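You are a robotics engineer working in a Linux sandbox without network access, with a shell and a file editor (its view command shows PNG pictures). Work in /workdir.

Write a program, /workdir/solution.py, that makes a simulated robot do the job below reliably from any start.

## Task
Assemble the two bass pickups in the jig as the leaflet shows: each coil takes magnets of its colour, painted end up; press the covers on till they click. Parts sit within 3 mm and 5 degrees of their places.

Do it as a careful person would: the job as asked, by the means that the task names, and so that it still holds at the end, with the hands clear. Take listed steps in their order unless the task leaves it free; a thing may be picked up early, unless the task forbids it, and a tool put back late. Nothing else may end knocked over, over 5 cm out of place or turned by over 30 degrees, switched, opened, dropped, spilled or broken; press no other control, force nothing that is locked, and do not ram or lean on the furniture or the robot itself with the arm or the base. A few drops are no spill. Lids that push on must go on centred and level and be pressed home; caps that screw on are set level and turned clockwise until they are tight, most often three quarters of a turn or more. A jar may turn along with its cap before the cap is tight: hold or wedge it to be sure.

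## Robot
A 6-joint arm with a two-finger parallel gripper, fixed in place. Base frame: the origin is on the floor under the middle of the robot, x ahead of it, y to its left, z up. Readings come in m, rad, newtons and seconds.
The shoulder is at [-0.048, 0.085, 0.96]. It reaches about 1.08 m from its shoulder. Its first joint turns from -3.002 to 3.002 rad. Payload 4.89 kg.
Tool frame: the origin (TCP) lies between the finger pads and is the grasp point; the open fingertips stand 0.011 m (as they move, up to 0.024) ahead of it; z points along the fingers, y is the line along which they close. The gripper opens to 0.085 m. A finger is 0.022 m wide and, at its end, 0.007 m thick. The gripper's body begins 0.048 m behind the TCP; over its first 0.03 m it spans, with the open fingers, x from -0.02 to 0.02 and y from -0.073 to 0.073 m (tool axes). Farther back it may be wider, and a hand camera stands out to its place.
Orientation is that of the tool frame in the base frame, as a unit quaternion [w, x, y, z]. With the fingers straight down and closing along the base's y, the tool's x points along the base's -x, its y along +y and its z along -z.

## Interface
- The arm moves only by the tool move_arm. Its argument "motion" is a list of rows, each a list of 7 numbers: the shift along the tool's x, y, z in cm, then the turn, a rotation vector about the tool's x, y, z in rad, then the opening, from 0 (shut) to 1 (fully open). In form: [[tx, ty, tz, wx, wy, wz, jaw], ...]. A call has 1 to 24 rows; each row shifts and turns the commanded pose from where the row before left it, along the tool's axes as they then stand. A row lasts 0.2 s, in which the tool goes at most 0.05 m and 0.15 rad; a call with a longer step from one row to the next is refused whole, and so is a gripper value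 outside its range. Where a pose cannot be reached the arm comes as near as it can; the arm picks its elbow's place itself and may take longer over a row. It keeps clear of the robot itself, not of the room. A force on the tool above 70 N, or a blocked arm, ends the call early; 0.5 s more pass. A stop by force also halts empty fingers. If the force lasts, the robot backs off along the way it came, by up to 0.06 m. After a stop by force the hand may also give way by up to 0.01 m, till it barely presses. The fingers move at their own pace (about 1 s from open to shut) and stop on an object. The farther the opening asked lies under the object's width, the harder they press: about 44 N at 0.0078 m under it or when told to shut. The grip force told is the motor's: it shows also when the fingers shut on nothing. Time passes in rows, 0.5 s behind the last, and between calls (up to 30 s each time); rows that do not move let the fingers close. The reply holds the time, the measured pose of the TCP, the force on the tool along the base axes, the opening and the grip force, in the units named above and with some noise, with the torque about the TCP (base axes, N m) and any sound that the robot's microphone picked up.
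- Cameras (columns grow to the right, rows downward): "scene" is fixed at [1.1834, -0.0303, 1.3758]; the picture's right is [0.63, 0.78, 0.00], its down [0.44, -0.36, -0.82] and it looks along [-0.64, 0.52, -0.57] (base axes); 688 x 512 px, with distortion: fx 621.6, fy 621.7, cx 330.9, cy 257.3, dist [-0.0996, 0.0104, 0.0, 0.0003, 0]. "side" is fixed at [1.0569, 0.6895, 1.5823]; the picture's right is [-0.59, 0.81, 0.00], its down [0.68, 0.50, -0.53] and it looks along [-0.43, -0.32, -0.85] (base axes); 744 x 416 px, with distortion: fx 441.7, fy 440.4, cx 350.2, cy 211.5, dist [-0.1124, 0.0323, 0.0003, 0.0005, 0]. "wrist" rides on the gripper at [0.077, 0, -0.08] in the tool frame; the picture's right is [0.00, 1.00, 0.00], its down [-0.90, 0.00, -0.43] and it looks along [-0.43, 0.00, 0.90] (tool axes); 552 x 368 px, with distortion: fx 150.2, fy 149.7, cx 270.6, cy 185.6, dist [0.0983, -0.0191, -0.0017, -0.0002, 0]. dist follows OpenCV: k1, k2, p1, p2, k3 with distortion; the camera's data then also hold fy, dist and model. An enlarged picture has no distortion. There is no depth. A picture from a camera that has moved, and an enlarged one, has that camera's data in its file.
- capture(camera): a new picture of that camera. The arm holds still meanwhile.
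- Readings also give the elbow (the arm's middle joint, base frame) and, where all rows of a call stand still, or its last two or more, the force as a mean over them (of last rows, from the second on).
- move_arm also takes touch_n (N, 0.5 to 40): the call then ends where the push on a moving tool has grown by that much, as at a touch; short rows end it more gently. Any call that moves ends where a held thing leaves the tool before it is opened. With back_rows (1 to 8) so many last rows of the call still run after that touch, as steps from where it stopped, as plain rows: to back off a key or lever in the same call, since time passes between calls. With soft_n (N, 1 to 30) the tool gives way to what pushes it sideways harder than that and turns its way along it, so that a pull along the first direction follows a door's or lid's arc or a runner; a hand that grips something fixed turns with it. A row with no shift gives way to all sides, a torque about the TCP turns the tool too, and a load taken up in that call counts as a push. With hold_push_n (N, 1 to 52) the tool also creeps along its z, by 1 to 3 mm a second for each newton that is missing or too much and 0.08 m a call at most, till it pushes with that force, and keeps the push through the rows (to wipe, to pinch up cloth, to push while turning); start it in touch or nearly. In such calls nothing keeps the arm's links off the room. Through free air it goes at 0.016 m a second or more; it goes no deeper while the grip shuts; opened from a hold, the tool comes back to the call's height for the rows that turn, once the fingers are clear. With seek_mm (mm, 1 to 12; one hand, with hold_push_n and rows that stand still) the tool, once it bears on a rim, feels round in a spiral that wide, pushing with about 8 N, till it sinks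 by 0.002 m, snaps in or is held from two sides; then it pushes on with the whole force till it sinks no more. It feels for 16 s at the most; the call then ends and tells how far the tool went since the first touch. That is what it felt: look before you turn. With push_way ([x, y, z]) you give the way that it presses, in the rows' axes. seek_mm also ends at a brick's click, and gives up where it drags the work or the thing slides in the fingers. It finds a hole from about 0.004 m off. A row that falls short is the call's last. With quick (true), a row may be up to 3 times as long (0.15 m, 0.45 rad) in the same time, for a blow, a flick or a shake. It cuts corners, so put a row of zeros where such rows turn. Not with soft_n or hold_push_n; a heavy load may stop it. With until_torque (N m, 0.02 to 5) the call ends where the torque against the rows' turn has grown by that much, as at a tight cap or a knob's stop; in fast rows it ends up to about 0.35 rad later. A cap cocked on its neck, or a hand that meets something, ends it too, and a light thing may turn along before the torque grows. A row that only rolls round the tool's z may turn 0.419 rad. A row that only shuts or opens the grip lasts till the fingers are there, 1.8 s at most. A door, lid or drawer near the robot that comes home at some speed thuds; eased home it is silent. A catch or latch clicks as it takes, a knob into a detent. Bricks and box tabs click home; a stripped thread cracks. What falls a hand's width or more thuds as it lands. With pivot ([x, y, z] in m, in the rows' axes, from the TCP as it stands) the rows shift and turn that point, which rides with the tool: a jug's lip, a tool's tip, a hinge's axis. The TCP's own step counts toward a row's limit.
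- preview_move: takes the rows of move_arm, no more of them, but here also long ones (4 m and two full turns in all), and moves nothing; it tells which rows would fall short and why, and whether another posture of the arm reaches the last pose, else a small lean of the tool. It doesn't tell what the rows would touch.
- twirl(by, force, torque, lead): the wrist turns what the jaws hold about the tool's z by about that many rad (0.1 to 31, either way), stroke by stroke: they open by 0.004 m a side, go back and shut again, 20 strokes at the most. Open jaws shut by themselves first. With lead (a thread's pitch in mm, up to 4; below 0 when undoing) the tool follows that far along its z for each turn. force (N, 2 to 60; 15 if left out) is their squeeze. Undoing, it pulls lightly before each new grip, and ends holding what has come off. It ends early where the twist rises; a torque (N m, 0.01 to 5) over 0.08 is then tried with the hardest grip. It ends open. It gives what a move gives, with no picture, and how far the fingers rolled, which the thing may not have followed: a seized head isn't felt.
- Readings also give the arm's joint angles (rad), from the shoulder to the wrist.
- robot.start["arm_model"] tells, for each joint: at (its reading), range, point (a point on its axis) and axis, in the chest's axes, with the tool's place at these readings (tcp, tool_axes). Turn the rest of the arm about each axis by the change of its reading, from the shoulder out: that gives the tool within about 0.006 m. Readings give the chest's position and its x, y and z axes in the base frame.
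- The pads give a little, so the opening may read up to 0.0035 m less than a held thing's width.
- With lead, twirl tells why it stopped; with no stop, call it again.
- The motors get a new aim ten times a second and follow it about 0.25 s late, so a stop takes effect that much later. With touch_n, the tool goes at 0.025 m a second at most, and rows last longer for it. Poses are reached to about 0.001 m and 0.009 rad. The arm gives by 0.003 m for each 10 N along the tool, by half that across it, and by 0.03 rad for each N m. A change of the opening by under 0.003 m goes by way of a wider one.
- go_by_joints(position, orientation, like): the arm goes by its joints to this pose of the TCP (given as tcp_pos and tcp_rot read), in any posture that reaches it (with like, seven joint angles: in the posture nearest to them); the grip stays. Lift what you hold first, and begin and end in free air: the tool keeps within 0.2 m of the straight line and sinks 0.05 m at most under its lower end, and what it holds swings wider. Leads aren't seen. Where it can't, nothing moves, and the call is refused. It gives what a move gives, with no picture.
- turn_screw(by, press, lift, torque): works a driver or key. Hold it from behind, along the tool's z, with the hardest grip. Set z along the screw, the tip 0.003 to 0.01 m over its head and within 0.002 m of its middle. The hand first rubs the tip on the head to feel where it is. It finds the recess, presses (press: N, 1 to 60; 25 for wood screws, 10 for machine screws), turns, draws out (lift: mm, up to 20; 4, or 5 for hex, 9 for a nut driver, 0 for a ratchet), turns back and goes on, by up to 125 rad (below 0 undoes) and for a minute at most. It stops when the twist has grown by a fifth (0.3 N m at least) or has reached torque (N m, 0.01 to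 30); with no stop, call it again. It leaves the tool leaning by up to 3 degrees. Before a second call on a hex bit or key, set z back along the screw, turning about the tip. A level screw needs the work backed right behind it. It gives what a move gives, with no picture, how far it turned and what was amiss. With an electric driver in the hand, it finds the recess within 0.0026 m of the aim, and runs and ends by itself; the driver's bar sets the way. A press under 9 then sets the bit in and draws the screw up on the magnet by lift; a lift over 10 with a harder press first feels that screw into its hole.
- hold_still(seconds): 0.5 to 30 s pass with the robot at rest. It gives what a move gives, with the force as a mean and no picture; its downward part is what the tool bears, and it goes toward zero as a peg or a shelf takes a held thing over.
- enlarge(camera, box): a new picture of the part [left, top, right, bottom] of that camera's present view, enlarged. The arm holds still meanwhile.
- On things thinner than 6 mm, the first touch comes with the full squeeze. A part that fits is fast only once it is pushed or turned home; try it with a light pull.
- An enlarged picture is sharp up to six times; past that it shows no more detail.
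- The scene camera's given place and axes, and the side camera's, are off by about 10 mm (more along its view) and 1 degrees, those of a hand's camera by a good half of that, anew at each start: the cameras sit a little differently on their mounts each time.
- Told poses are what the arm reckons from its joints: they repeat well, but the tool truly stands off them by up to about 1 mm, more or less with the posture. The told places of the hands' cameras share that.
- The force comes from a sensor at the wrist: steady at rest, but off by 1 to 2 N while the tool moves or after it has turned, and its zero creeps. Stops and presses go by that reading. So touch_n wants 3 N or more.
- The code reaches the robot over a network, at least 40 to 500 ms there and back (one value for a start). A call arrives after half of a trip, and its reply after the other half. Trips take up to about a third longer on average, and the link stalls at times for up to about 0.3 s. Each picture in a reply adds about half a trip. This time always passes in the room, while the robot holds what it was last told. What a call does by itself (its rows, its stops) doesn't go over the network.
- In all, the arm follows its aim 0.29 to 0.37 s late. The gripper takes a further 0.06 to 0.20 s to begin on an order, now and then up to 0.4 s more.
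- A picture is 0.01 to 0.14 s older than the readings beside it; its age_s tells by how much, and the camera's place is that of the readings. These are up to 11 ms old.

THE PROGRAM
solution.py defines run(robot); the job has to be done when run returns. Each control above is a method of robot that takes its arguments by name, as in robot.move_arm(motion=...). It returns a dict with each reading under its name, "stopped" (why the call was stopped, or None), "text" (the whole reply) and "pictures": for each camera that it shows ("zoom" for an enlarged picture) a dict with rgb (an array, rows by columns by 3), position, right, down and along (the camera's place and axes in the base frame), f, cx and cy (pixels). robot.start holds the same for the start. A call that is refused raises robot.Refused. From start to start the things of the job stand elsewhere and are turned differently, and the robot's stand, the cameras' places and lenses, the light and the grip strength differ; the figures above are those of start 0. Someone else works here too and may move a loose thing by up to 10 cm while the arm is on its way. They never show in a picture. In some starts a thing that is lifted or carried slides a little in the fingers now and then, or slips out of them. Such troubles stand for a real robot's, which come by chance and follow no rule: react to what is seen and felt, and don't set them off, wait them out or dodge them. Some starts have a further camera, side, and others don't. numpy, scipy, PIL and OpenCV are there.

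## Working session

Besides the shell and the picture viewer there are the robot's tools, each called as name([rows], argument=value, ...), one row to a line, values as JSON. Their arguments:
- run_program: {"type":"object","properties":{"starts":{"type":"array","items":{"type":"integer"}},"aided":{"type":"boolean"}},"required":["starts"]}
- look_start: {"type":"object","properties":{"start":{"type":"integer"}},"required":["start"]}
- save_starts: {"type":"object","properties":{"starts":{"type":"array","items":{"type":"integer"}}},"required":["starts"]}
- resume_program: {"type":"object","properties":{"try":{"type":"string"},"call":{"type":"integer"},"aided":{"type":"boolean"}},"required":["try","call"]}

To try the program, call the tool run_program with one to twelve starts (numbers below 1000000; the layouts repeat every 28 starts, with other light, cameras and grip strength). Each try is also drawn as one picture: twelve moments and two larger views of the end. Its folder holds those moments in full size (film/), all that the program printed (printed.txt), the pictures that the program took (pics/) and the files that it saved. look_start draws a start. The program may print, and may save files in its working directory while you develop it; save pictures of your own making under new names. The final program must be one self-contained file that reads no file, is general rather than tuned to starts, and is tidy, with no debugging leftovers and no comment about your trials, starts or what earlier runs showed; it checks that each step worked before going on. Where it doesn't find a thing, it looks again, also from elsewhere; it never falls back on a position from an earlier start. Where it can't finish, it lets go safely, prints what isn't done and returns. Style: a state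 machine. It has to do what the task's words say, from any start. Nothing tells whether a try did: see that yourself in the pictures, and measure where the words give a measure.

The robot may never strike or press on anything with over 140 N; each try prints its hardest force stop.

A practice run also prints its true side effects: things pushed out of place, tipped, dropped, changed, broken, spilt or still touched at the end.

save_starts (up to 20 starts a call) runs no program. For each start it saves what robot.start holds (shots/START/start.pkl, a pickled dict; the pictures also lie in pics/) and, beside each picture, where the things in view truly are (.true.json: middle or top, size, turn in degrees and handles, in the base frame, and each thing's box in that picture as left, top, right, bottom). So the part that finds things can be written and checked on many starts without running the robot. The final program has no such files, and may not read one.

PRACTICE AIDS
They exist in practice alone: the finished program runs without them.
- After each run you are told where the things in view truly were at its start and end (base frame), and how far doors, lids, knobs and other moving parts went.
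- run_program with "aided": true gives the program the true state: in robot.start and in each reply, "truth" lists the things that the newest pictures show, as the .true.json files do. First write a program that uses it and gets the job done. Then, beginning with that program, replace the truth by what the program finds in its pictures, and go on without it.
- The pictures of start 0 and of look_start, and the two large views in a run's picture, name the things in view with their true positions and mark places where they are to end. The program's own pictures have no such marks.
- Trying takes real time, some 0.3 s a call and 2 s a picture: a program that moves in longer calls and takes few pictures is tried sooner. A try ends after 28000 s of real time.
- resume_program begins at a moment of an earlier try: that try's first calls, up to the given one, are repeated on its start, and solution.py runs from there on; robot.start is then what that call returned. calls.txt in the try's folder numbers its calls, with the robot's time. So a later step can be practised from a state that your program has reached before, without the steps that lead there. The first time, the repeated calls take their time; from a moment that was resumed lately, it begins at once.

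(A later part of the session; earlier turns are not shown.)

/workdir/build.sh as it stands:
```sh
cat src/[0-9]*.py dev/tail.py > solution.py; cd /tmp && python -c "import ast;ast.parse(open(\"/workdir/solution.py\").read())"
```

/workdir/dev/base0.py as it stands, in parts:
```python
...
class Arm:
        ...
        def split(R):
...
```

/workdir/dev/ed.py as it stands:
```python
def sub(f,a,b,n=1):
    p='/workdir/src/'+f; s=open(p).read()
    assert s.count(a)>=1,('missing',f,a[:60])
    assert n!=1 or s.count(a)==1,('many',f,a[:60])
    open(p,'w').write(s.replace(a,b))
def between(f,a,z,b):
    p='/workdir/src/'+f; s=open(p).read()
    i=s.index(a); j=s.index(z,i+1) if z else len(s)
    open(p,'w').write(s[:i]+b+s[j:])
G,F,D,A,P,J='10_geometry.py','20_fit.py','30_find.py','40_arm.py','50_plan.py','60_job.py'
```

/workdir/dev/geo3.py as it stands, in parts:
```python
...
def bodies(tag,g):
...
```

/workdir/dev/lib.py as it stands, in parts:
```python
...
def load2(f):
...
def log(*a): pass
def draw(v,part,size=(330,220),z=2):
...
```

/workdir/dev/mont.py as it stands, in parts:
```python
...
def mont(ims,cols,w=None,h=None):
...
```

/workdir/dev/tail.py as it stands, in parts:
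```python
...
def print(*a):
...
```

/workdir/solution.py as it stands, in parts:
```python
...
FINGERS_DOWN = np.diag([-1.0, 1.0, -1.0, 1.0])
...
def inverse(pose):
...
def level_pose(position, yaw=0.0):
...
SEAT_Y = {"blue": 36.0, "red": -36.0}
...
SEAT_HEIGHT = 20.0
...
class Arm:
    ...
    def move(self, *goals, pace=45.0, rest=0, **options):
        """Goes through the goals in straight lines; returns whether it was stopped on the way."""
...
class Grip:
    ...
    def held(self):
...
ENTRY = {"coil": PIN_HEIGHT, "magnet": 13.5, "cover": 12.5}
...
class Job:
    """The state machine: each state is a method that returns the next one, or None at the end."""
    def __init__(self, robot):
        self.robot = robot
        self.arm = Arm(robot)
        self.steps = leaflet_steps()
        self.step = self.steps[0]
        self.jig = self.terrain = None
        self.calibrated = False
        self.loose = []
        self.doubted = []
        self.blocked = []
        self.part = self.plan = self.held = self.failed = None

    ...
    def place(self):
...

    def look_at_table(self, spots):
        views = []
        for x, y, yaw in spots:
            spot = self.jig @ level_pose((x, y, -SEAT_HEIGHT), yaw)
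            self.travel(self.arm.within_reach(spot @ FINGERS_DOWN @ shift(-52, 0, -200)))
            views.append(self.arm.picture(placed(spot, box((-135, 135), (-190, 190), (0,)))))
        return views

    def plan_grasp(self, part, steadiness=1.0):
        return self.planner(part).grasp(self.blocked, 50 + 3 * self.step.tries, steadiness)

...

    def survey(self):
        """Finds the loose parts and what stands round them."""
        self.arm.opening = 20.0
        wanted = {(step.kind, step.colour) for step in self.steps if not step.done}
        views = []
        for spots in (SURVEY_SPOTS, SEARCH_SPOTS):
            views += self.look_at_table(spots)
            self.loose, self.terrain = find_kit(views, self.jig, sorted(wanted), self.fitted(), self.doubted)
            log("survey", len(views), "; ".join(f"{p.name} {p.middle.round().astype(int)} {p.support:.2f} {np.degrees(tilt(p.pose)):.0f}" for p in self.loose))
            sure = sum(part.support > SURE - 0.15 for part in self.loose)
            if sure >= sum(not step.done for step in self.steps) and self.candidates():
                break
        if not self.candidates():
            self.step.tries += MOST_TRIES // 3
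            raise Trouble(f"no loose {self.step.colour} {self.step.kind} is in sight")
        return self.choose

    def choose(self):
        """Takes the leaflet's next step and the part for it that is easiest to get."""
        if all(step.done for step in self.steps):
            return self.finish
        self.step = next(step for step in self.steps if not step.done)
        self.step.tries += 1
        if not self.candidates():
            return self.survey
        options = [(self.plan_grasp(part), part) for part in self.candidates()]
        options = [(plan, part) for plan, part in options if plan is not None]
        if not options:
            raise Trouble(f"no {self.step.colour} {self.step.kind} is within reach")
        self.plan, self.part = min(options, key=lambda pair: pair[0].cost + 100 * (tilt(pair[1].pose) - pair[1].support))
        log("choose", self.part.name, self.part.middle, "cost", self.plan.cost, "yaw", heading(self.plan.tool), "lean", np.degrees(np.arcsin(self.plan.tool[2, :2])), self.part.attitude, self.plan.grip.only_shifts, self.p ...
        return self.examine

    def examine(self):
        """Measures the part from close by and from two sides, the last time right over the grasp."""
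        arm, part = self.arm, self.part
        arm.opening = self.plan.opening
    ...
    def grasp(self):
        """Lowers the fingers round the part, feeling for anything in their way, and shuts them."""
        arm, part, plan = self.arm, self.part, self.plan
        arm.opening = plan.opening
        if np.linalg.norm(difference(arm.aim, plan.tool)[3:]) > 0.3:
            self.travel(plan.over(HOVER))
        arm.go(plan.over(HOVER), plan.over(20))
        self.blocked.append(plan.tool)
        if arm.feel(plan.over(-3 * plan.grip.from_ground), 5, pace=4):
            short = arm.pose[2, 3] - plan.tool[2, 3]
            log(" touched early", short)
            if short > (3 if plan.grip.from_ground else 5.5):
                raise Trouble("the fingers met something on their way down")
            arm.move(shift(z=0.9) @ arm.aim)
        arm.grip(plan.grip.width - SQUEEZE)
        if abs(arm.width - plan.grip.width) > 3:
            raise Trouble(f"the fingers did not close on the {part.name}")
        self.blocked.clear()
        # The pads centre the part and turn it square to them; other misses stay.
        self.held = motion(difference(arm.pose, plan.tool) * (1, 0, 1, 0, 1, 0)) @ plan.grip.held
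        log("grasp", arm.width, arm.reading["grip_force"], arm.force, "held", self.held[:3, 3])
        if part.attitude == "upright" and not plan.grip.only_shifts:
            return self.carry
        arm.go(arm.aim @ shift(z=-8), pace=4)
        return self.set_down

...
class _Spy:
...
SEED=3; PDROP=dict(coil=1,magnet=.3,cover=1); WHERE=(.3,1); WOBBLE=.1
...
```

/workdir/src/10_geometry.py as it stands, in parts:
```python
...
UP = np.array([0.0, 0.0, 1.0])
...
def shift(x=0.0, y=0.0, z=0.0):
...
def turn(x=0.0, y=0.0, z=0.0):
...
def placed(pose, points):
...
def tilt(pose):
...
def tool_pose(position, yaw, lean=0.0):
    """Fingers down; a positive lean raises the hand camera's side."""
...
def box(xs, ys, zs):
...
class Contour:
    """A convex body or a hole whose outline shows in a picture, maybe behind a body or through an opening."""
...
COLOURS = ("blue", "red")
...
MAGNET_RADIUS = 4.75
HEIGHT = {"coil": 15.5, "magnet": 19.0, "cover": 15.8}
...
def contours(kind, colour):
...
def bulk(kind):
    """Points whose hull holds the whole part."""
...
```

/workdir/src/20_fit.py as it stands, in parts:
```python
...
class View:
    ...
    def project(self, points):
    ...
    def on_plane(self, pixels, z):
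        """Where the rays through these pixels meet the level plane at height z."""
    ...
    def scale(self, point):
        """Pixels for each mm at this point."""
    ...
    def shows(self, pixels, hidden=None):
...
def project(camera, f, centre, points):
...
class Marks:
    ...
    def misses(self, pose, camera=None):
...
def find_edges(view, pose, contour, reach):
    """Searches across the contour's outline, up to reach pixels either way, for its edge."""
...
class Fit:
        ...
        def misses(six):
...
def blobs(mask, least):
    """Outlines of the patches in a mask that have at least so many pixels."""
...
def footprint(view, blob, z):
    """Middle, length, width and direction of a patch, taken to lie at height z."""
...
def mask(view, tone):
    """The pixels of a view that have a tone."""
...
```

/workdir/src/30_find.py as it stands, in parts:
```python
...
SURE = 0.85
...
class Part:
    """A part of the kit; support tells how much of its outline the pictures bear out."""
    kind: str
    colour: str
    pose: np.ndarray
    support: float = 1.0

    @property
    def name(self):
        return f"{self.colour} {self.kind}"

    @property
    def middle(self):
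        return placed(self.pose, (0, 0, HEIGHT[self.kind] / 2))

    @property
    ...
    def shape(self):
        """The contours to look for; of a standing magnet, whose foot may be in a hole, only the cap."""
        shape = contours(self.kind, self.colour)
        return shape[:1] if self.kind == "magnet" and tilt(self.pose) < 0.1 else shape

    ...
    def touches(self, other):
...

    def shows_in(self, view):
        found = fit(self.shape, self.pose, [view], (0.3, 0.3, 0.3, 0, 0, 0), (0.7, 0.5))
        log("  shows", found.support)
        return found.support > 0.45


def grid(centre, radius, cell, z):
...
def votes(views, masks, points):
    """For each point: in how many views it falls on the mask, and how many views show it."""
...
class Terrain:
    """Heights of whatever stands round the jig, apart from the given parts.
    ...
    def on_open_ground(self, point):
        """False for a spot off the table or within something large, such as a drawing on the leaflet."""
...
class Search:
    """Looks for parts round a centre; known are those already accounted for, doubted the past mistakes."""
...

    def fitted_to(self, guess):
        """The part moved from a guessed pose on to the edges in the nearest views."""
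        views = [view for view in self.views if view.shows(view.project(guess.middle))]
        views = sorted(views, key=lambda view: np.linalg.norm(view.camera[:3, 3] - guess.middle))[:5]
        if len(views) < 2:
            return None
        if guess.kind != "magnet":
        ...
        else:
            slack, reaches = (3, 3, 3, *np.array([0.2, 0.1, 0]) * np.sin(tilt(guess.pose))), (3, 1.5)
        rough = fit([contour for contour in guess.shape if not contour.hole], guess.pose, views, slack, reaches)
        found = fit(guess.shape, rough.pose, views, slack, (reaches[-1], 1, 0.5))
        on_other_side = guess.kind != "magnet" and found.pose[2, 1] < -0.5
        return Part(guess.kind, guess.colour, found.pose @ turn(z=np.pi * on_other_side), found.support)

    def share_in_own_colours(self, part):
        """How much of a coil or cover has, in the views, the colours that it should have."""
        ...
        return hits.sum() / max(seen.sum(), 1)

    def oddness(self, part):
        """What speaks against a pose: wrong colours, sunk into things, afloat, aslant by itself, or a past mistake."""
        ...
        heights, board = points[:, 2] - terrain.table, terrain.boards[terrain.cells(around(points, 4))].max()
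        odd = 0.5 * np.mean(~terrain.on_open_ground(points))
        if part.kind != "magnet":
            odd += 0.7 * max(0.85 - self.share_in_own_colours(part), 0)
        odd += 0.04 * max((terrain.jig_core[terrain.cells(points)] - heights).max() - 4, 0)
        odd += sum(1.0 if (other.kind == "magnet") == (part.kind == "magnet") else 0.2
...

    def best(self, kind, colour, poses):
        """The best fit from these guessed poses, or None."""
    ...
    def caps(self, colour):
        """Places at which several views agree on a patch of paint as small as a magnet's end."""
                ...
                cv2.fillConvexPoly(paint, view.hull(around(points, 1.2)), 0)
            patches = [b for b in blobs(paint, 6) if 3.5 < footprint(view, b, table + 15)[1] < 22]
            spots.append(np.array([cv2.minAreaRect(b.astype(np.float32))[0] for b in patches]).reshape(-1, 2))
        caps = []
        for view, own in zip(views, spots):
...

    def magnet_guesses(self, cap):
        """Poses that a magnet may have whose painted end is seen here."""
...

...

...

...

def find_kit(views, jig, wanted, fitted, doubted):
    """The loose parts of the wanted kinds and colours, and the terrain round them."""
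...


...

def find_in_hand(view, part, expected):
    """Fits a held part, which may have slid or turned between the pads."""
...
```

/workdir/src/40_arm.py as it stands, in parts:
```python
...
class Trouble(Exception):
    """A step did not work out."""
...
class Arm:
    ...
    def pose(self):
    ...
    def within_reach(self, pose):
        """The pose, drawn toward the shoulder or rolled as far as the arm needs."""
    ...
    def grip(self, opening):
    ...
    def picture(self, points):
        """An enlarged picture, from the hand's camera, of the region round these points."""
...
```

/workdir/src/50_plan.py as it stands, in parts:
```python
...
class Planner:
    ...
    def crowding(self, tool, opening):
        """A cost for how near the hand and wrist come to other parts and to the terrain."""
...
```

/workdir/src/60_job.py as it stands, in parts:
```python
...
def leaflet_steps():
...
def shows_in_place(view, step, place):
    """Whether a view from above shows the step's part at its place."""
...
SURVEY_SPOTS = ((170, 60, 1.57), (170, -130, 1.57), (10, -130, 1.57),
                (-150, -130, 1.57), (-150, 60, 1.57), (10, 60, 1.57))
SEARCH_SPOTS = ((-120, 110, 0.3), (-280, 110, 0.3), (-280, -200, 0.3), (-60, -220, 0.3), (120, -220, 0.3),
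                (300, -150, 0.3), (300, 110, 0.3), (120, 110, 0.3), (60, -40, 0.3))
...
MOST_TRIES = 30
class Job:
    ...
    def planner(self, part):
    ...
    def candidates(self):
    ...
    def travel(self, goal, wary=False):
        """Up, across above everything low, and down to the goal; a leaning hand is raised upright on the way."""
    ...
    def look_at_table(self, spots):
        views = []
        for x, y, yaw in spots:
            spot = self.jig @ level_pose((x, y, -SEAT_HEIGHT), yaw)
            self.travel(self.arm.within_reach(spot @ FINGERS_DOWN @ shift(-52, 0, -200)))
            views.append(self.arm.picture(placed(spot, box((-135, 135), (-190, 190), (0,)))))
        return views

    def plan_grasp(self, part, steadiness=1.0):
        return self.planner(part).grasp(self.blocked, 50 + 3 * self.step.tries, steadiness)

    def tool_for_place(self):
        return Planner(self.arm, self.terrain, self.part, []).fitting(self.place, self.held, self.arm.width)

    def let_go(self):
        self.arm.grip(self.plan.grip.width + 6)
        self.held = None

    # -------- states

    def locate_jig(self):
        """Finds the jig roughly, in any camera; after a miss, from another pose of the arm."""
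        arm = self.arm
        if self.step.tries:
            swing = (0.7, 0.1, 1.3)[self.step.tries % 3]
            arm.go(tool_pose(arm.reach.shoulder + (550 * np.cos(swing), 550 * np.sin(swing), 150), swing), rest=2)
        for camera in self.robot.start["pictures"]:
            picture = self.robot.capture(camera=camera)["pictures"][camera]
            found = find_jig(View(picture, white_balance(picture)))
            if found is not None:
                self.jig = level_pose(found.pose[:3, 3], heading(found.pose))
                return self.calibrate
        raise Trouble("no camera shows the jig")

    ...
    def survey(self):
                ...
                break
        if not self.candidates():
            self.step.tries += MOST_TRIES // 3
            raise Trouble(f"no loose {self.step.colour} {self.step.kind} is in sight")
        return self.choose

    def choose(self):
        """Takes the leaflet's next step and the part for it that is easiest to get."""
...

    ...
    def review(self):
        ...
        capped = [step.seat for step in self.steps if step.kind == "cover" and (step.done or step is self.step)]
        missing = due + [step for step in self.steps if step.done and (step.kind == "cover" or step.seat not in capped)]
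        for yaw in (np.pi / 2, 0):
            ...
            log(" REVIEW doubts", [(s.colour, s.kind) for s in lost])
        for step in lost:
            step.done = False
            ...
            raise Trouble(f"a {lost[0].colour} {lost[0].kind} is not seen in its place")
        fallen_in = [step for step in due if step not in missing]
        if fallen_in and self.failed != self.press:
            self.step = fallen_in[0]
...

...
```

View /tmp/m.png

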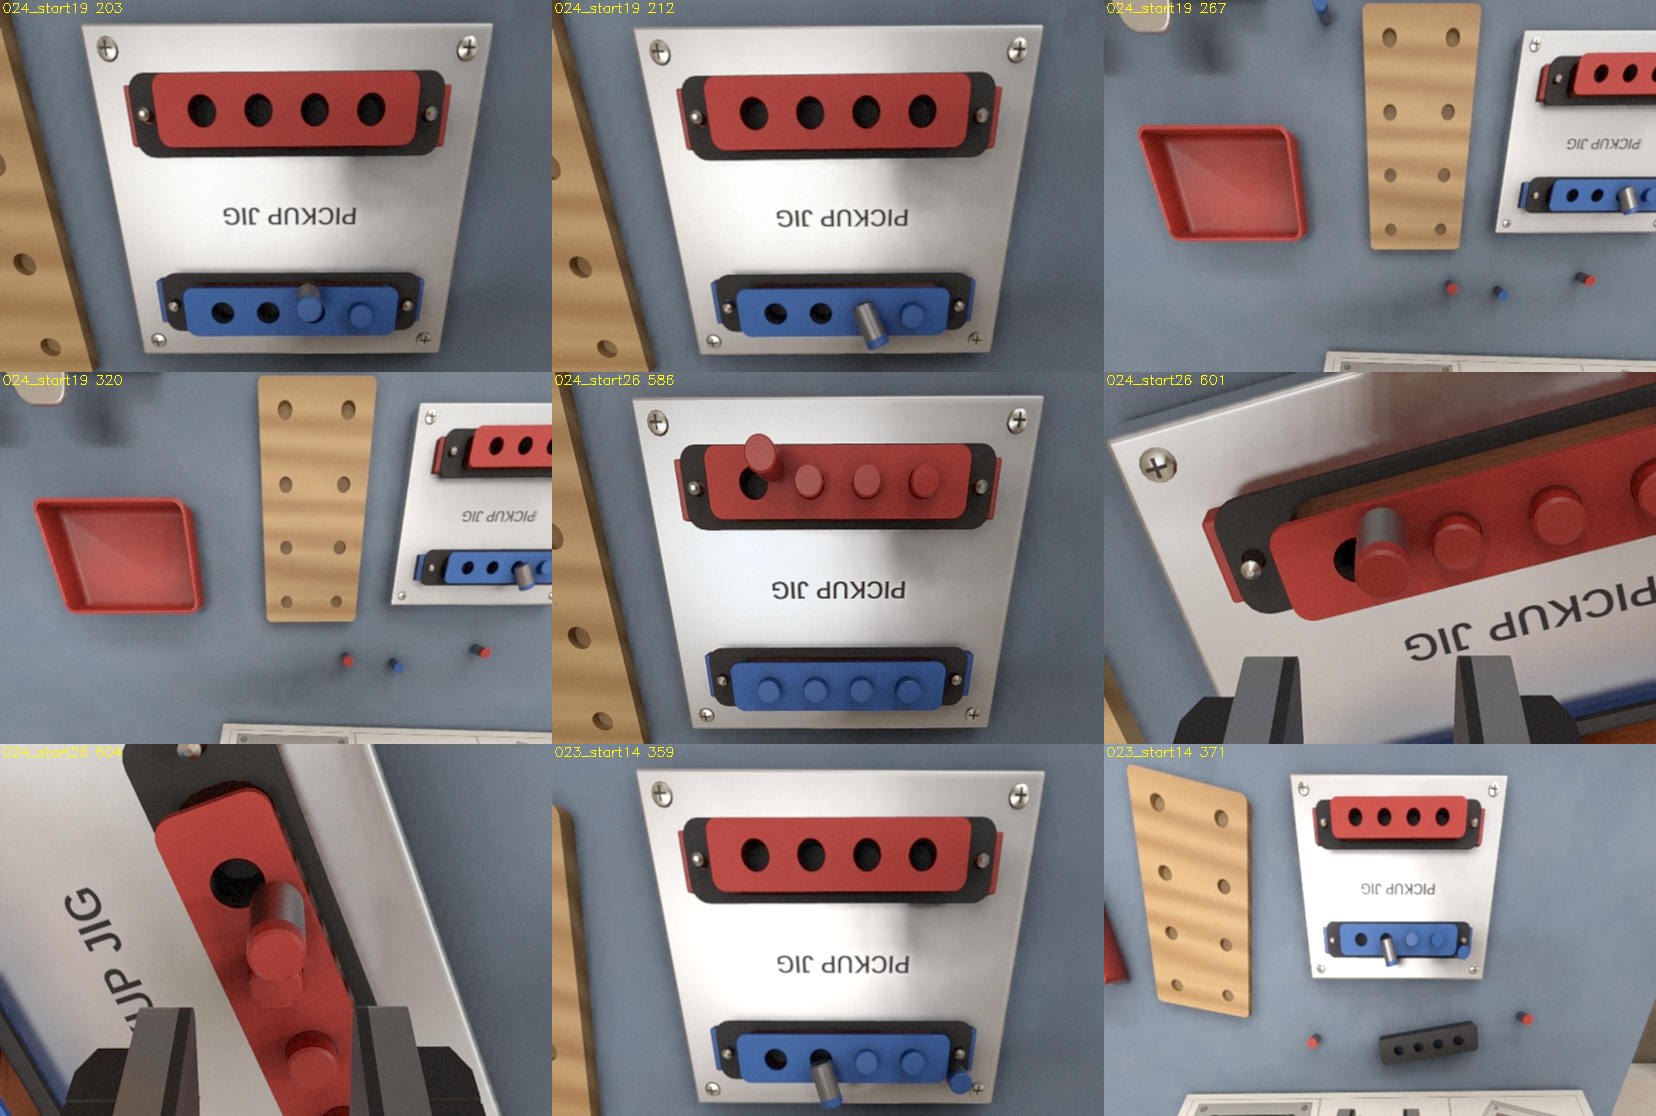

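```bash
cd /workdir && cp -r src dev/src_024 && cat > /tmp/e.py <<'E'
exec(open('/workdir/dev/ed.py').read())
sub(D,'''    """A part of the kit; support tells how much of its outline the pictures bear out."""
''','''    """A part of the kit; support tells how much of its outline the pictures bear out.

    A magnet blends in where it rests on a coil of its own colour.
    """
''')
sub(D,"    support: float = 1.0\n","    support: float = 1.0\n    blends_in: bool = False\n")
sub(D,'''        shape = contours(self.kind, self.colour)
        return shape[:1] if''','''        if self.blends_in:
            return [Contour(bulk(self.kind), "any")]
        shape = contours(self.kind, self.colour)
        return shape[:1] if''')
sub(D,'''            slack, reaches = (3, 3, 3, *np.array([0.2, 0.1, 0]) * np.sin(tilt(guess.pose))), (3, 1.5)
''','''            slack, reaches = (3, 3, 3, *np.array([0.2, 0.1, 0]) * np.sin(tilt(guess.pose))), (3, 1.5)
            guess.blends_in = any(guess.touches(coil) and guess.middle[2] > coil.points[:, 2].max()
                                  for coil in self.coils(guess.colour))
''')
sub(D,"return Part(guess.kind, guess.colour, found.pose @ turn(z=np.pi * on_other_side), found.support)","return replace(guess, pose=found.pose @ turn(z=np.pi * on_other_side), support=found.support)")
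sub(D,'''    def fitted_to(self, guess):''','''    def coils(self, colour):
        return [part for part in self.known if (part.kind, part.colour) == ("coil", colour)]

    def fitted_to(self, guess):''')
between(D,"    def share_in_own_colours","    def oddness",'''    def share(self, tones, points):
        """How often the views show one of these tones at these points."""
        masks = [np.any([mask(view, tone) for tone in tones], 0) for view in self.views]
        hits, seen = votes(self.views, masks, points[None])
        return hits.sum() / max(seen.sum(), 1)

    def share_in_own_colours(self, part):
        if part.kind == "magnet":
            body = placed(part.pose, box((-2, 2), (-2, 2), (2, 5, 8)))
            return 1 - self.share([part.colour], body) if part.blends_in else 1.0
        tones = (part.colour, "dark", "brown") if part.kind == "coil" else (part.colour,)
        return self.share(tones, placed(part.pose, box(range(-38, 39, 19), (-8, 8), (3, 12))))

''')
sub(D,'''        odd = 0.5 * np.mean(~terrain.on_open_ground(points))
        if part.kind != "magnet":
            odd += 0.7 * max(0.85 - self.share_in_own_colours(part), 0)
''','''        odd = 0.7 * max(0.85 - self.share_in_own_colours(part), 0) + 0.5 * np.mean(~terrain.on_open_ground(points))
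''')
between(D,"    def magnet_guesses","def find_kit",'''    def bodies(self, colour):
        """Places just over a coil of this colour at which something hides its paint from most views."""
        for coil in self.coils(colour):
            points = placed(coil.pose, grid((0, 0), 42, 1, HEIGHT["coil"] + 7)[33:-33])
            hits, seen = votes(self.views, [mask(view, colour) for view in self.views], points)
            labels, count = ndimage.label(ndimage.binary_opening(hits < 0.4 * seen, iterations=2))
            yield from (points[labels == k + 1].mean(0) for k in range(count))

    def magnet_guesses(self, point, along):
        """Poses that a magnet may have whose axis passes this point so far from its foot."""
        table, body = self.terrain.table, contours("magnet", "any")[1]
        views = [view for view in self.views if view.shows(view.project(point))]

        def edges(pose):
            marks = [find_edges(view, pose, body, 2 * view.scale(point)) for view in views]
            return sum((np.abs(m.misses(pose)) < 1.2 * m.view.scale(point)).sum() for m in marks)

        if point[2] > table + 9:
            yield shift(*point) @ shift(z=-along)
        raised = shift(*point[:2], max(point[2], table + MAGNET_RADIUS))
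        for angle, count in ((np.pi / 2, 3), (0.75, 2), (2.4, 2)):
            poses = [raised @ turn(z=yaw) @ turn(y=angle) @ shift(z=-along) for yaw in np.arange(24) * np.pi / 12]
            yield from sorted(poses, key=edges, reverse=True)[:count]
        yield shift(*point) @ turn(y=np.pi) @ shift(z=-along)

    def magnets(self, colour):
        found = []
        for clue in [(cap, 17) for cap in self.caps(colour)] + [(body, 7) for body in self.bodies(colour)]:
            magnet = replace(self, known=(*self.known, *found)).best("magnet", colour, self.magnet_guesses(*clue))
            if magnet is not None:
                found.append(magnet)
        return found


''')
between(J,"        missing = due + [step","        for step in lost:",'''        expected = [step for step in self.steps if step.done and (step.kind == "cover" or step.seat not in capped)]
        lost, fallen_in = expected, due
        for yaw in (np.pi / 2, 0):
            self.travel(self.arm.within_reach(self.jig @ tool_pose(UP * 90, yaw) @ shift(x=-60)))
            view = self.arm.picture(placed(self.jig, box((-70, 70), (-60, 60), (0, 20))))
            lost = [step for step in lost if not shows_in_place(view, step, self.jig @ step.place)]
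            fallen_in = [step for step in fallen_in if shows_in_place(view, step, self.jig @ step.place)]
            if not lost and not fallen_in:
                break
            log(" REVIEW doubts", [(s.colour, s.kind) for s in lost], len(fallen_in))
''')
sub(J,"        fallen_in = [step for step in due if step not in missing]\n","")
E
python /tmp/e.py; grep -E "survey|TRUE" runs/024_start19/log.txt | cut -c1-70 | sed -n 5,22p; cat > dev/stray.py <<'E'
exec(open('/workdir/dev/lib.py').read())
cases=eval(sys.argv[1]); ims=[]
_b=Search.fitted_to; tr=[]
def ft(self,g):
    p=_b(self,g)
    if p and p.blends_in: tr.append(f'{p.middle.round()} {p.support:.2f}-{self.oddness(p):.2f} c{self.share_in_own_colours(p):.2f} t{np.degrees(tilt(p.pose)):.0f}')
    return p
Search.fitted_to=ft
for run,n,call,cnt in cases:
    d=load2('runs/'+run); ks=sorted(d['V']); jig=d['jig']; st=leaflet_steps(); tr.clear()
    V=[d['V'][k] for k in ks if k<=call][-cnt:]
    fitted=[Part(s.kind,s.colour,jig@s.place) for s in st[:n]]
    S=Search(V,Terrain(V,jig,fitted),jig[:3,3],100,tuple(fitted))
    print(run,call,'bodies',[b.round() for c in COLOURS for b in S.bodies(c)])
    L=S.magnets('blue')+S.magnets('red')
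    if len(sys.argv)>2: print('   ','; '.join(tr))
    for p in L:
        if p.middle[2]>755:
            print('  ->',p.name,p.middle,round(p.support,2),round(np.degrees(tilt(p.pose))),p.blends_in,p.pose[:3,2])
            W=sorted([v for v in V if v.shows(v.project(p.middle))],key=lambda v:-v.scale(p.middle)); ims+=[draw(v,p,(200,160),4/v.scale(p.middle)*1.3) for v in (W+W)[:4]]
cv2.imwrite('/tmp/m.png',mont(ims,8))
E
python dev/stray.py "[('024_start19',3,224,6),('024_start19',3,277,6),('024_start19',3,330,6),('024_start19',3,382,6),('024_start19',3,417,6),('024_start26',9,598,6),('024_start26',9,638,15),('023_start14',4,371,6)]" 1
```

```text
[144] survey 6 red coil [381 443 748] 1.00 0; black cover [472 215 749
[212] PRINT TRUE blue pole magnet [504. 445. 780.] tilt 70
[224] survey 6 black cover [472 215 748] 0.99 0; cream cover [363 237 
[242] survey 15 black cover [472 215 748] 0.95 0; cream cover [363 237
[267] PRINT TRUE blue pole magnet [503. 445. 780.] tilt 80
[277] survey 6 black cover [472 215 749] 1.00 0; cream cover [363 237 
[295] survey 15 black cover [472 215 748] 1.00 1; cream cover [363 236
[320] PRINT TRUE blue pole magnet [501. 447. 780.] tilt 90
[330] survey 6 black cover [472 214 748] 1.00 0; cream cover [363 236 
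[348] survey 15 black cover [472 214 748] 0.97 0; cream cover [363 236
[372] PRINT TRUE blue pole magnet [630. 239. 745.] tilt 90
[372] PRINT TRUE blue pole magnet [500. 445. 780.] tilt 90
[382] survey 6 black cover [472 215 748] 1.00 0; cream cover [363 236 
[407] PRINT TRUE blue pole magnet [572. 506. 745.] tilt 90
[407] PRINT TRUE blue pole magnet [503. 448. 780.] tilt 90
[417] survey 6 black cover [472 214 748] 0.99 0; cream cover [362 236 
[448] survey 6 black cover [472 215 749] 1.00 0; cream cover [363 237 
[472] PRINT TRUE blue pole magnet [638. 240. 745.] tilt 90
024_start19 224 bodies [array([505., 442., 782.])]
    [505. 443. 784.] 0.66-0.00 c0.94 t0; [501. 443. 779.] 0.50-0.00 c0.96 t90; [501. 437. 782.] 0.66-0.03 c0.81 t92; [505. 444. 783.] 0.70-0.03 c0.80 t89; [506. 444. 787.] 0.55-0.08 c0.88 t37; [503. 442. 782.] 0.57-0.10 c0.99 t43; [505. 441. 780.] 0.57-0.12 c0.79 t144; [503. 444. 780.] 0.63-0.10 c0.88 t133; [506. 440. 783.] 0.67-0.19 c0.57 t180
  -> blue magnet [505.35 443.54 782.61] 0.66 89 True [0.32 0.95 0.02]
024_start19 277 bodies [array([504., 442., 782.])]
    [498. 450. 776.] 0.60-0.37 c0.32 t0; [504. 445. 782.] 0.62-0.00 c0.89 t88; [505. 446. 782.] 0.61-0.24 c0.50 t95; [508. 448. 781.] 0.67-0.57 c0.04 t92; [494. 450. 777.] 0.54-0.57 c0.17 t42; [503. 446. 776.] 0.62-0.23 c0.67 t45; [507. 446. 778.] 0.71-0.34 c0.49 t140; [506. 445. 778.] 0.62-1.09 c0.85 t138; [507. 450. 775.] 0.61-0.38 c0.31 t180; [504. 443. 784.] 0.43-1.00 c0.95 t0; [503. 444. 782.] 0.71-1.04 c0.79 t91; [509. 445. 784.] 0.65-0.05 c0.78 t92; [499. 445. 779.] 0.55-0.00 c0.97 t90; [503. 445. 784.] 0.54-1.10 c0.91 t44; [501. 442. 782.] 0.55-0.09 c0.96 t41; [503. 442. 782.] 0.53-1.16 c0.75 t141; [502. 445. 778.] 0.67-0.10 c0.89 t136; [504. 441. 784.] 0.50-1.13 c0.67 t180
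  -> blue magnet [504.19 445.14 781.67] 0.62 88 True [-0.48  0.88  0.04]
  -> blue magnet [509.09 444.61 784.12] 0.6 92 True [ 0.73  0.68 -0.03]
024_start19 330 bodies [array([503., 444., 782.])]
    [503. 448. 781.] 0.67-0.00 c0.87 t92; [497. 447. 780.] 0.59-0.42 c0.25 t93; [505. 450. 780.] 0.59-0.40 c0.28 t90; [500. 448. 775.] 0.70-0.25 c0.61 t37; [497. 448. 775.] 0.66-0.34 c0.50 t41; [496. 448. 786.] 0.55-0.49 c0.28 t140; [493. 458. 786.] 0.60-0.09 c1.00 t141; [504. 444. 785.] 0.49-0.00 c0.95 t0; [502. 447. 782.] 0.59-1.00 c0.88 t87; [501. 447. 780.] 0.57-1.00 c0.99 t87; [504. 444. 783.] 0.53-1.18 c0.60 t89; [505. 447. 787.] 0.58-0.09 c0.92 t40; [505. 448. 785.] 0.50-0.09 c0.93 t41; [504. 445. 782.] 0.75-1.08 c0.85 t143; [499. 446. 779.] 0.57-0.10 c0.99 t136; [504. 443. 783.] 0.53-1.07 c0.76 t180
  -> blue magnet [502.51 447.69 780.76] 0.67 92 True [-0.66  0.75 -0.04]
024_start19 382 bodies [array([501., 443., 782.])]
    [503. 446. 779.] 0.67-0.07 c0.75 t89; [499. 445. 778.] 0.65-0.10 c0.71 t88; [499. 445. 778.] 0.75-0.00 c0.92 t89; [498. 446. 786.] 0.59-0.33 c0.51 t139; [502. 446. 788.] 0.59-0.31 c0.54 t139; [495. 457. 788.] 0.33-0.00 c1.00 t180; [505. 442. 783.] 0.66-0.05 c0.78 t0; [502. 446. 782.] 0.72-0.00 c0.96 t87; [501. 443. 782.] 0.49-0.02 c0.82 t85; [502. 446. 782.] 0.66-0.00 c0.97 t86; [502. 445. 787.] 0.65-0.08 c0.94 t35; [503. 442. 786.] 0.57-0.10 c0.95 t44; [500. 445. 779.] 0.60-1.10 c0.99 t137; [502. 443. 780.] 0.61-1.08 c0.93 t142; [502. 441. 779.] 0.63-1.00 c0.94 t180
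  -> blue magnet [499.08 445.04 778.22] 0.75 89 True [-0.36  0.93  0.01]
  -> blue magnet [501.96 446.09 781.87] 0.72 87 True [-0.16  0.99  0.05]
024_start19 417 bodies [array([503., 444., 782.])]
    [503. 448. 781.] 0.75-0.00 c1.00 t91; [506. 446. 781.] 0.69-0.19 c0.58 t93; [500. 448. 781.] 0.73-0.25 c0.49 t90; [500. 451. 774.] 0.69-0.52 c0.53 t40; [502. 449. 776.] 0.71-0.20 c0.69 t40; [501. 450. 785.] 0.66-0.29 c0.57 t139; [505. 448. 786.] 0.75-0.25 c0.64 t136; [506. 457. 790.] 0.36-0.70 c0.89 t180; [505. 443. 784.] 0.64-0.00 c0.87 t0; [503. 446. 783.] 0.64-1.13 c0.66 t93; [501. 444. 782.] 0.60-1.06 c0.76 t92; [502. 443. 782.] 0.47-1.11 c0.69 t93; [502. 444. 782.] 0.71-1.10 c0.93 t45; [505. 445. 783.] 0.63-1.10 c0.97 t44; [502. 445. 781.] 0.71-1.17 c0.75 t136; [501. 443. 780.] 0.47-1.21 c0.67 t141; [502. 443. 781.] 0.65-1.01 c0.84 t180
  -> blue magnet [503.26 447.62 780.58] 0.75 91 True [ 0.23  0.97 -0.01]
  -> blue magnet [505.16 442.89 784.47] 0.64 0 True [0. 0. 1.]
024_start26 598 bodies []
    [538. 411. 788.] 0.46-0.43 c0.24 t0; [537. 418. 787.] 0.76-0.63 c0.05 t32; [536. 418. 787.] 0.59-0.66 c0.02 t35
024_start26 638 bodies []
    [537. 413. 785.] 0.82-0.52 c0.11 t0; [540. 415. 781.] 0.65-0.52 c0.23 t38; [537. 417. 786.] 0.72-0.64 c0.05 t36
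023_start14 371 bodies [array([523., 495., 783.])]
    [524. 500. 782.] 0.79-0.09 c0.72 t93; [518. 499. 782.] 0.67-0.45 c0.20 t90; [521. 499. 780.] 0.77-0.00 c0.91 t86; [521. 499. 777.] 0.80-0.28 c0.60 t46; [519. 500. 776.] 0.68-0.34 c0.50 t42; [521. 500. 787.] 0.69-0.27 c0.60 t137; [522. 500. 787.] 0.67-0.27 c0.61 t138; [519. 507. 792.] 0.42-0.76 c0.90 t180; [465. 494. 779.] 0.78-0.00 c0.88 t91; [465. 494. 780.] 0.75-0.01 c0.84 t86; [470. 495. 782.] 0.55-0.54 c0.08 t88; [464. 497. 777.] 0.59-0.38 c0.43 t39; [463. 496. 774.] 0.76-0.42 c0.66 t39; [467. 495. 787.] 0.66-0.43 c0.37 t139; [467. 495. 787.] 0.70-0.43 c0.36 t140; [465. 499. 790.] 0.66-1.10 c0.25 t180; [522. 495. 786.] 0.68-0.00 c0.95 t0; [526. 496. 783.] 0.55-0.05 c0.78 t91; [525. 496. 783.] 0.54-0.02 c0.83 t88; [525. 496. 783.] 0.58-0.04 c0.79 t87; [526. 497. 786.] 0.63-0.08 c0.94 t38; [526. 497. 783.] 0.59-0.09 c0.93 t42; [522. 496. 779.] 0.75-1.18 c0.73 t138; [517. 496. 779.] 0.53-0.15 c0.78 t132; [523. 495. 784.] 0.75-0.08 c0.74 t180
  -> blue magnet [521.07 499.46 780.34] 0.77 86 True [-0.14  0.99  0.08]
  -> blue magnet [465.2  494.07 778.76] 0.78 91 True [ 0.06  1.   -0.02]
  -> blue magnet [521.97 494.98 786.11] 0.68 0 True [0. 0. 1.]
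```

View /tmp/m.png

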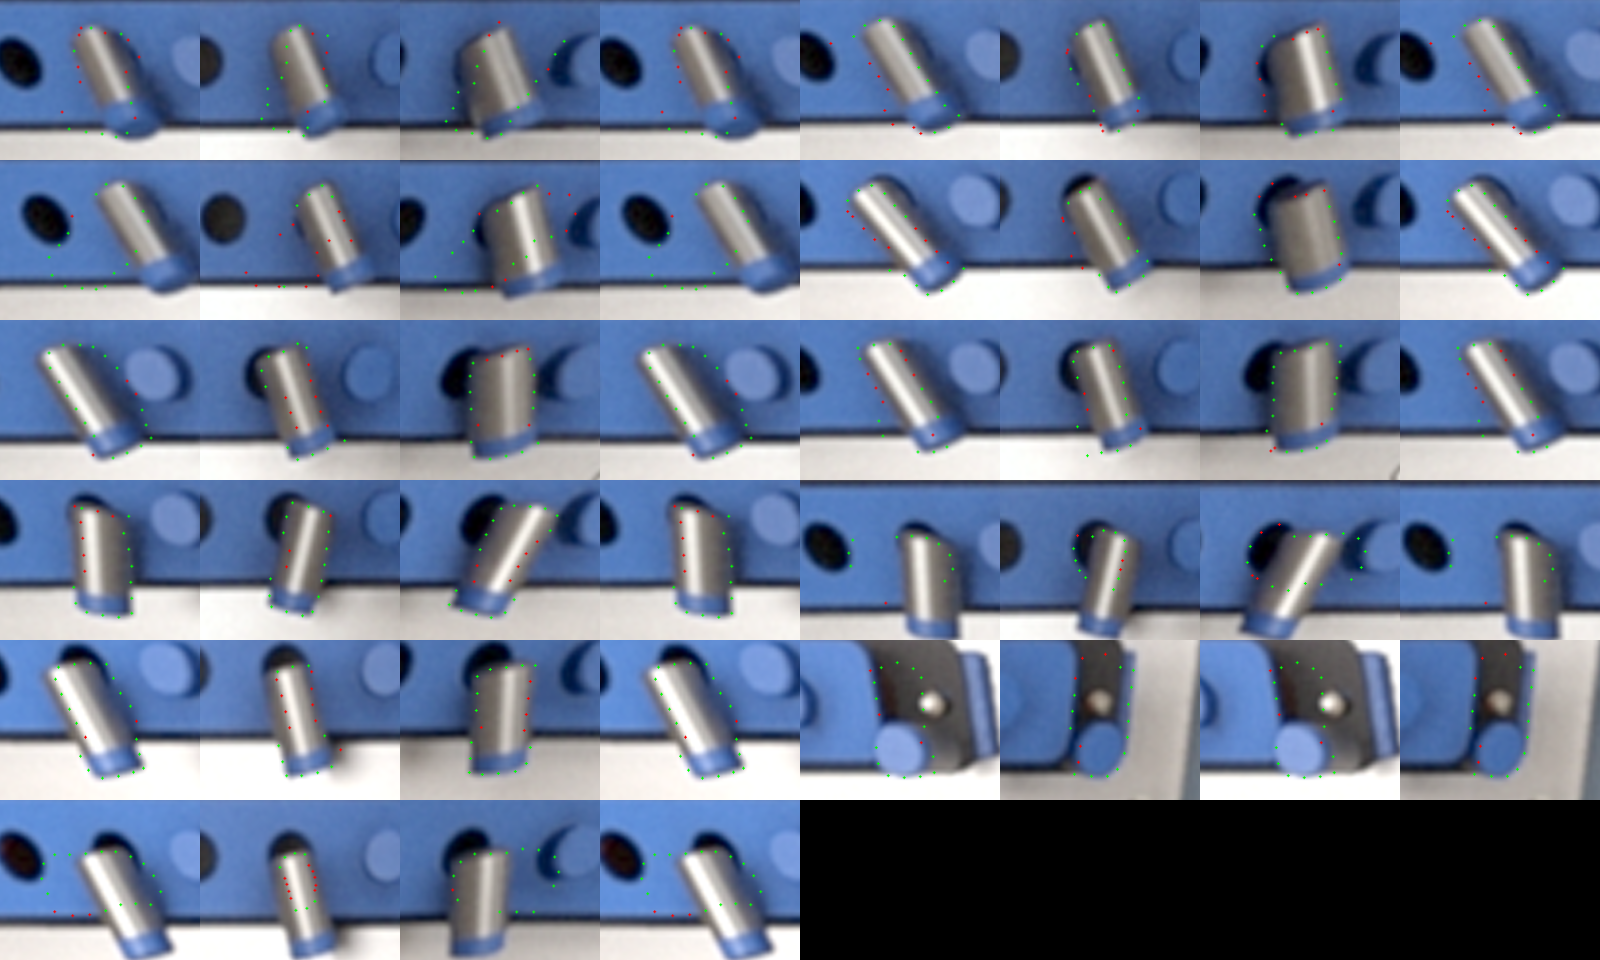

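```bash
cd /workdir && cp dev/src_024/30_find.py src/30_find.py && cat > /tmp/e.py <<'E'
exec(open('/workdir/dev/ed.py').read())
sub(D,'''            patches = [b for b in blobs(paint, 6) if 3.5 < footprint(view, b, table + 15)[1] < 22]
            spots.append(np.array([cv2.minAreaRect(b.astype(np.float32))[0] for b in patches]).reshape(-1, 2))
''','''            patches = [cv2.minAreaRect(blob.astype(np.float32)) for blob in blobs(paint, 6)]
            spots.append(np.array([middle for middle, size, _ in patches
                                   if 3 < max(size) / view.scale(view.on_plane(middle, table + 20)[0]) < 22]))
''')
sub(D,"def find_in_hand(",'''def find_on_coil(views, coil, terrain, fitted):
    """A magnet of the coil's own colour that rests on top of it, or None."""
    found = Search(views, terrain, coil.middle, 55, tuple(fitted)).magnets(coil.colour)
    log("  on coil", [(p.middle, round(p.support, 2), round(np.degrees(tilt(p.pose)))) for p in found])
    return max((magnet for magnet in found if magnet.rests_on(coil)), key=lambda seen: seen.support, default=None)


def find_in_hand(''')
sub(D,"    def shows_in(self, view):",'''    def rests_on(self, other):
        return self.touches(other) and self.middle[2] > other.points[:, 2].max()

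    def shows_in(self, view):''')
between(J,"        views = []\n        for spots in (SURVEY","    def choose(self)",'''        views = []
        for spots in (SURVEY_SPOTS, SEARCH_SPOTS):
            views += self.look_at_table(spots)
            self.loose, self.terrain = find_kit(views, self.jig, sorted(wanted), self.fitted(), self.doubted)
            log("survey", len(views), "; ".join(f"{p.name} {p.middle.round().astype(int)} {p.support:.2f} {np.degrees(tilt(p.pose)):.0f}" for p in self.loose))
            sure = sum(part.support > SURE - 0.15 for part in self.loose)
            if sure >= sum(not step.done for step in self.steps) and self.candidates():
                break
        if not self.candidates():
            self.step.tries += MOST_TRIES // 3
            raise Trouble(f"no loose {self.step.colour} {self.step.kind} is in sight")
        return self.choose

    def search_coil(self):
        """Looks flat across the step's coil, against whose paint a fallen magnet hardly shows from above."""
        coil = next(part for part in self.fitted() if (part.kind, part.colour) == ("coil", self.step.seat))
        top = coil.pose @ shift(z=HEIGHT["coil"] + 8)
        views = []
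        for yaw in (2.1, 1.05, -1.05, -2.1):
            pose = top @ tool_pose((0, 0, 0), yaw, -0.7) @ shift(-42, 0, -36)
            if self.planner(coil).crowding(pose, self.arm.opening) < 30:
                self.travel(pose)
                views.append(self.arm.picture(placed(top, box((-48, 48), (-15, 15), (-10, 14)))))
        self.part = find_on_coil(views, coil, self.terrain, self.fitted())
        self.plan = self.part and self.plan_grasp(self.part)
        log("PRINT search_coil", len(views), self.plan and (self.part.middle, self.part.attitude, round(self.part.support, 2), self.plan.cost, self.plan.grip.only_shifts))
        if self.plan is None:
            return self.survey
        self.loose = [self.part]
        return self.grasp

''')
sub(J,'''        if not self.candidates():
            return self.survey
''','''        if not self.candidates():
            return self.search_coil if self.step.kind == "magnet" and self.lost_part else self.survey
''')
E
python /tmp/e.py; grep -n "self.failed\|self.held = " src/60_job.py
```

```text
66:        self.part = self.plan = self.held = self.failed = None
78:                self.failed, state = state, self.recover
140:        self.held = None
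270:        self.held = motion(difference(arm.pose, plan.tool) * (1, 0, 1, 0, 1, 0)) @ plan.grip.held
291:            self.held = seen
367:        if fallen_in and self.failed != self.press:
392:        self.held = None
```

```bash
cd /workdir && cat > /tmp/e.py <<'E'
exec(open('/workdir/dev/ed.py').read())
sub(J,'''            return self.search_coil if self.step.kind == "magnet" and self.lost_part else self.survey
''','''            return self.survey
''')
between(J,"    def look_at_table","    def plan_grasp",'''    def look_for_parts(self, spots):
        """Adds views of these spots to those of the survey, and finds the loose parts in them all."""
        for x, y, yaw in spots:
            spot = self.jig @ level_pose((x, y, -SEAT_HEIGHT), yaw)
            self.travel(self.arm.within_reach(spot @ FINGERS_DOWN @ shift(-52, 0, -200)))
            self.views.append(self.arm.picture(placed(spot, box((-135, 135), (-190, 190), (0,)))))
        wanted = sorted({(step.kind, step.colour) for step in self.steps if not step.done})
        self.loose, self.terrain = find_kit(self.views, self.jig, wanted, self.fitted(), self.doubted)
        log("survey", len(self.views), "; ".join(f"{p.name} {p.middle.round().astype(int)} {p.support:.2f} {np.degrees(tilt(p.pose)):.0f}" for p in self.loose))

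''')
between(J,"    def survey(self)","    def choose(self)",'''    def survey(self):
        """Finds the loose parts and what stands round them."""
        self.arm.opening = 20.0
        self.views = []
        self.look_for_parts(SURVEY_SPOTS)
        return self.search_coil if self.step.kind == "magnet" else self.search_further

    def search_coil(self):
        """Looks flat across the step's coil, against whose paint a fallen magnet hardly shows from above."""
        coil = Part("coil", self.step.seat, self.jig @ shift(y=SEAT_Y[self.step.seat]))
        top = coil.pose @ shift(z=HEIGHT["coil"] + 8)
        views = []
        for yaw in (2.1, 1.05, -1.05, -2.1):
            pose = top @ tool_pose((0, 0, 0), yaw, -0.7) @ shift(-42, 0, -36)
            if self.planner(coil).crowding(pose, self.arm.opening) < 30:
                self.travel(pose)
                views.append(self.arm.picture(placed(top, box((-48, 48), (-15, 15), (-10, 14)))))
        self.part = find_on_coil(views, coil, self.terrain, self.fitted(), self.doubted)
        self.plan = self.part and self.plan_grasp(self.part)
        log("PRINT search_coil", len(views), self.plan and (self.part.middle, self.part.attitude, round(self.part.support, 2), round(self.plan.cost), self.plan.grip.only_shifts))
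        if self.plan is None:
            return self.search_further
        self.loose = [part for part in self.loose if not part.touches(self.part)] + [self.part]
        return self.grasp

    def search_further(self):
        """Looks again, from elsewhere, if a part is missing."""
        sure = sum(part.support > SURE - 0.15 for part in self.loose)
        if sure < sum(not step.done for step in self.steps) or not self.candidates():
            self.look_for_parts(SEARCH_SPOTS)
        if not self.candidates():
            self.step.tries += MOST_TRIES // 3
            raise Trouble(f"no loose {self.step.colour} {self.step.kind} is in sight")
        return self.choose

''')
sub(J,'''        self.part = find_on_coil(views, coil, self.terrain, self.fitted(), self.doubted)
        self.plan = self.part and self.plan_grasp(self.part)
''','''        self.part = find_on_coil(views, coil, self.terrain, self.fitted(), self.doubted)
        if self.part is None:
            return self.search_further
        self.loose = [part for part in self.loose if not part.touches(self.part)] + [self.part]
        self.plan = self.plan_grasp(self.part)
''')
sub(J,'''        if self.plan is None:
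            return self.search_further
        self.loose = [part for part in self.loose if not part.touches(self.part)] + [self.part]
        return self.grasp
''','''        return self.search_further if self.plan is None else self.grasp
''')
sub(J,"        self.loose = []\n        self.doubted = []","        self.views = []\n        self.loose = []\n        self.doubted = []")
sub(J,'''        if abs(arm.width - plan.grip.width) > 3:
''','''        if arm.width < plan.grip.width - 3:
            self.doubted.append(part)
        if abs(arm.width - plan.grip.width) > 3:
''')
sub(D,"def find_on_coil(views, coil, terrain, fitted):","def find_on_coil(views, coil, terrain, fitted, doubted):")
sub(D,"55, tuple(fitted)).magnets","55, tuple(fitted), tuple(doubted)).magnets")
E
python /tmp/e.py; cat > dev/perch.py <<'E'

# dev: magnets are let go on purpose on top of their coil
_rng = [None]; _dropped = {}
_carry = Job.carry
def _dropping(self):
    if _rng[0] is None: _rng[0] = np.random.default_rng(int(abs(self.arm.mount[0, 3]) * 10) + SEED)
    r = _rng[0]; arm = self.arm
    if self.step not in _dropped and self.step.kind == "magnet":
        _dropped[self.step] = 1
        lean = r.choice([0, .45, .6]); yaw = r.uniform(0, np.pi)
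        foot = self.place[:3, 3] + (r.uniform(-2, 10), r.uniform(-3, 3), ENTRY["magnet"] + 4 + 6 * lean)
        rot = turn(z=yaw) @ turn(y=-lean)
        foot = foot - 7 * rot[:3, 2] * (1, 1, 0) / max(np.sin(lean), .01)
        goal = shift(*foot) @ rot @ FINGERS_DOWN @ shift(*-self.held[:3, 3])
        self.travel(goal)
        log("PRINT DROP", self.part.name, placed(inverse(self.jig), foot).round(), lean)
        arm.grip(22); arm.move(arm.aim @ shift(z=-25), pace=8, rest=2)
        self.held = None
        raise Trouble("dropped on purpose")
    return _carry(self)
_dropping.__name__ = "carry"
Job.carry = _dropping
_cap = _Spy.__getattr__
def _truthful(s, k):
    f = _cap(s, k)
    if k != 'enlarge': return f
    def g(**kw):
        r = f(**kw)
        odd = [f"{t['name']} {(np.array(t['centre']) * 1000).round()} tilt {t.get('tilt', 0)}" for t in r.get('truth', []) if t['name'].split()[-1] in ('coil', 'magnet', 'cover') and (t.get('tilt', 0) > 3 or t['centre'][2] > .774)]
        for o in odd:
            if o not in _dropped: _dropped[o] = 1; log("PRINT TRUE", o)
        return r
    return g
_Spy.__getattr__ = _truthful
E
sh build.sh; (echo 'SEED=1'; cat dev/perch.py) >> solution.py
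```

```text
(no output)
```

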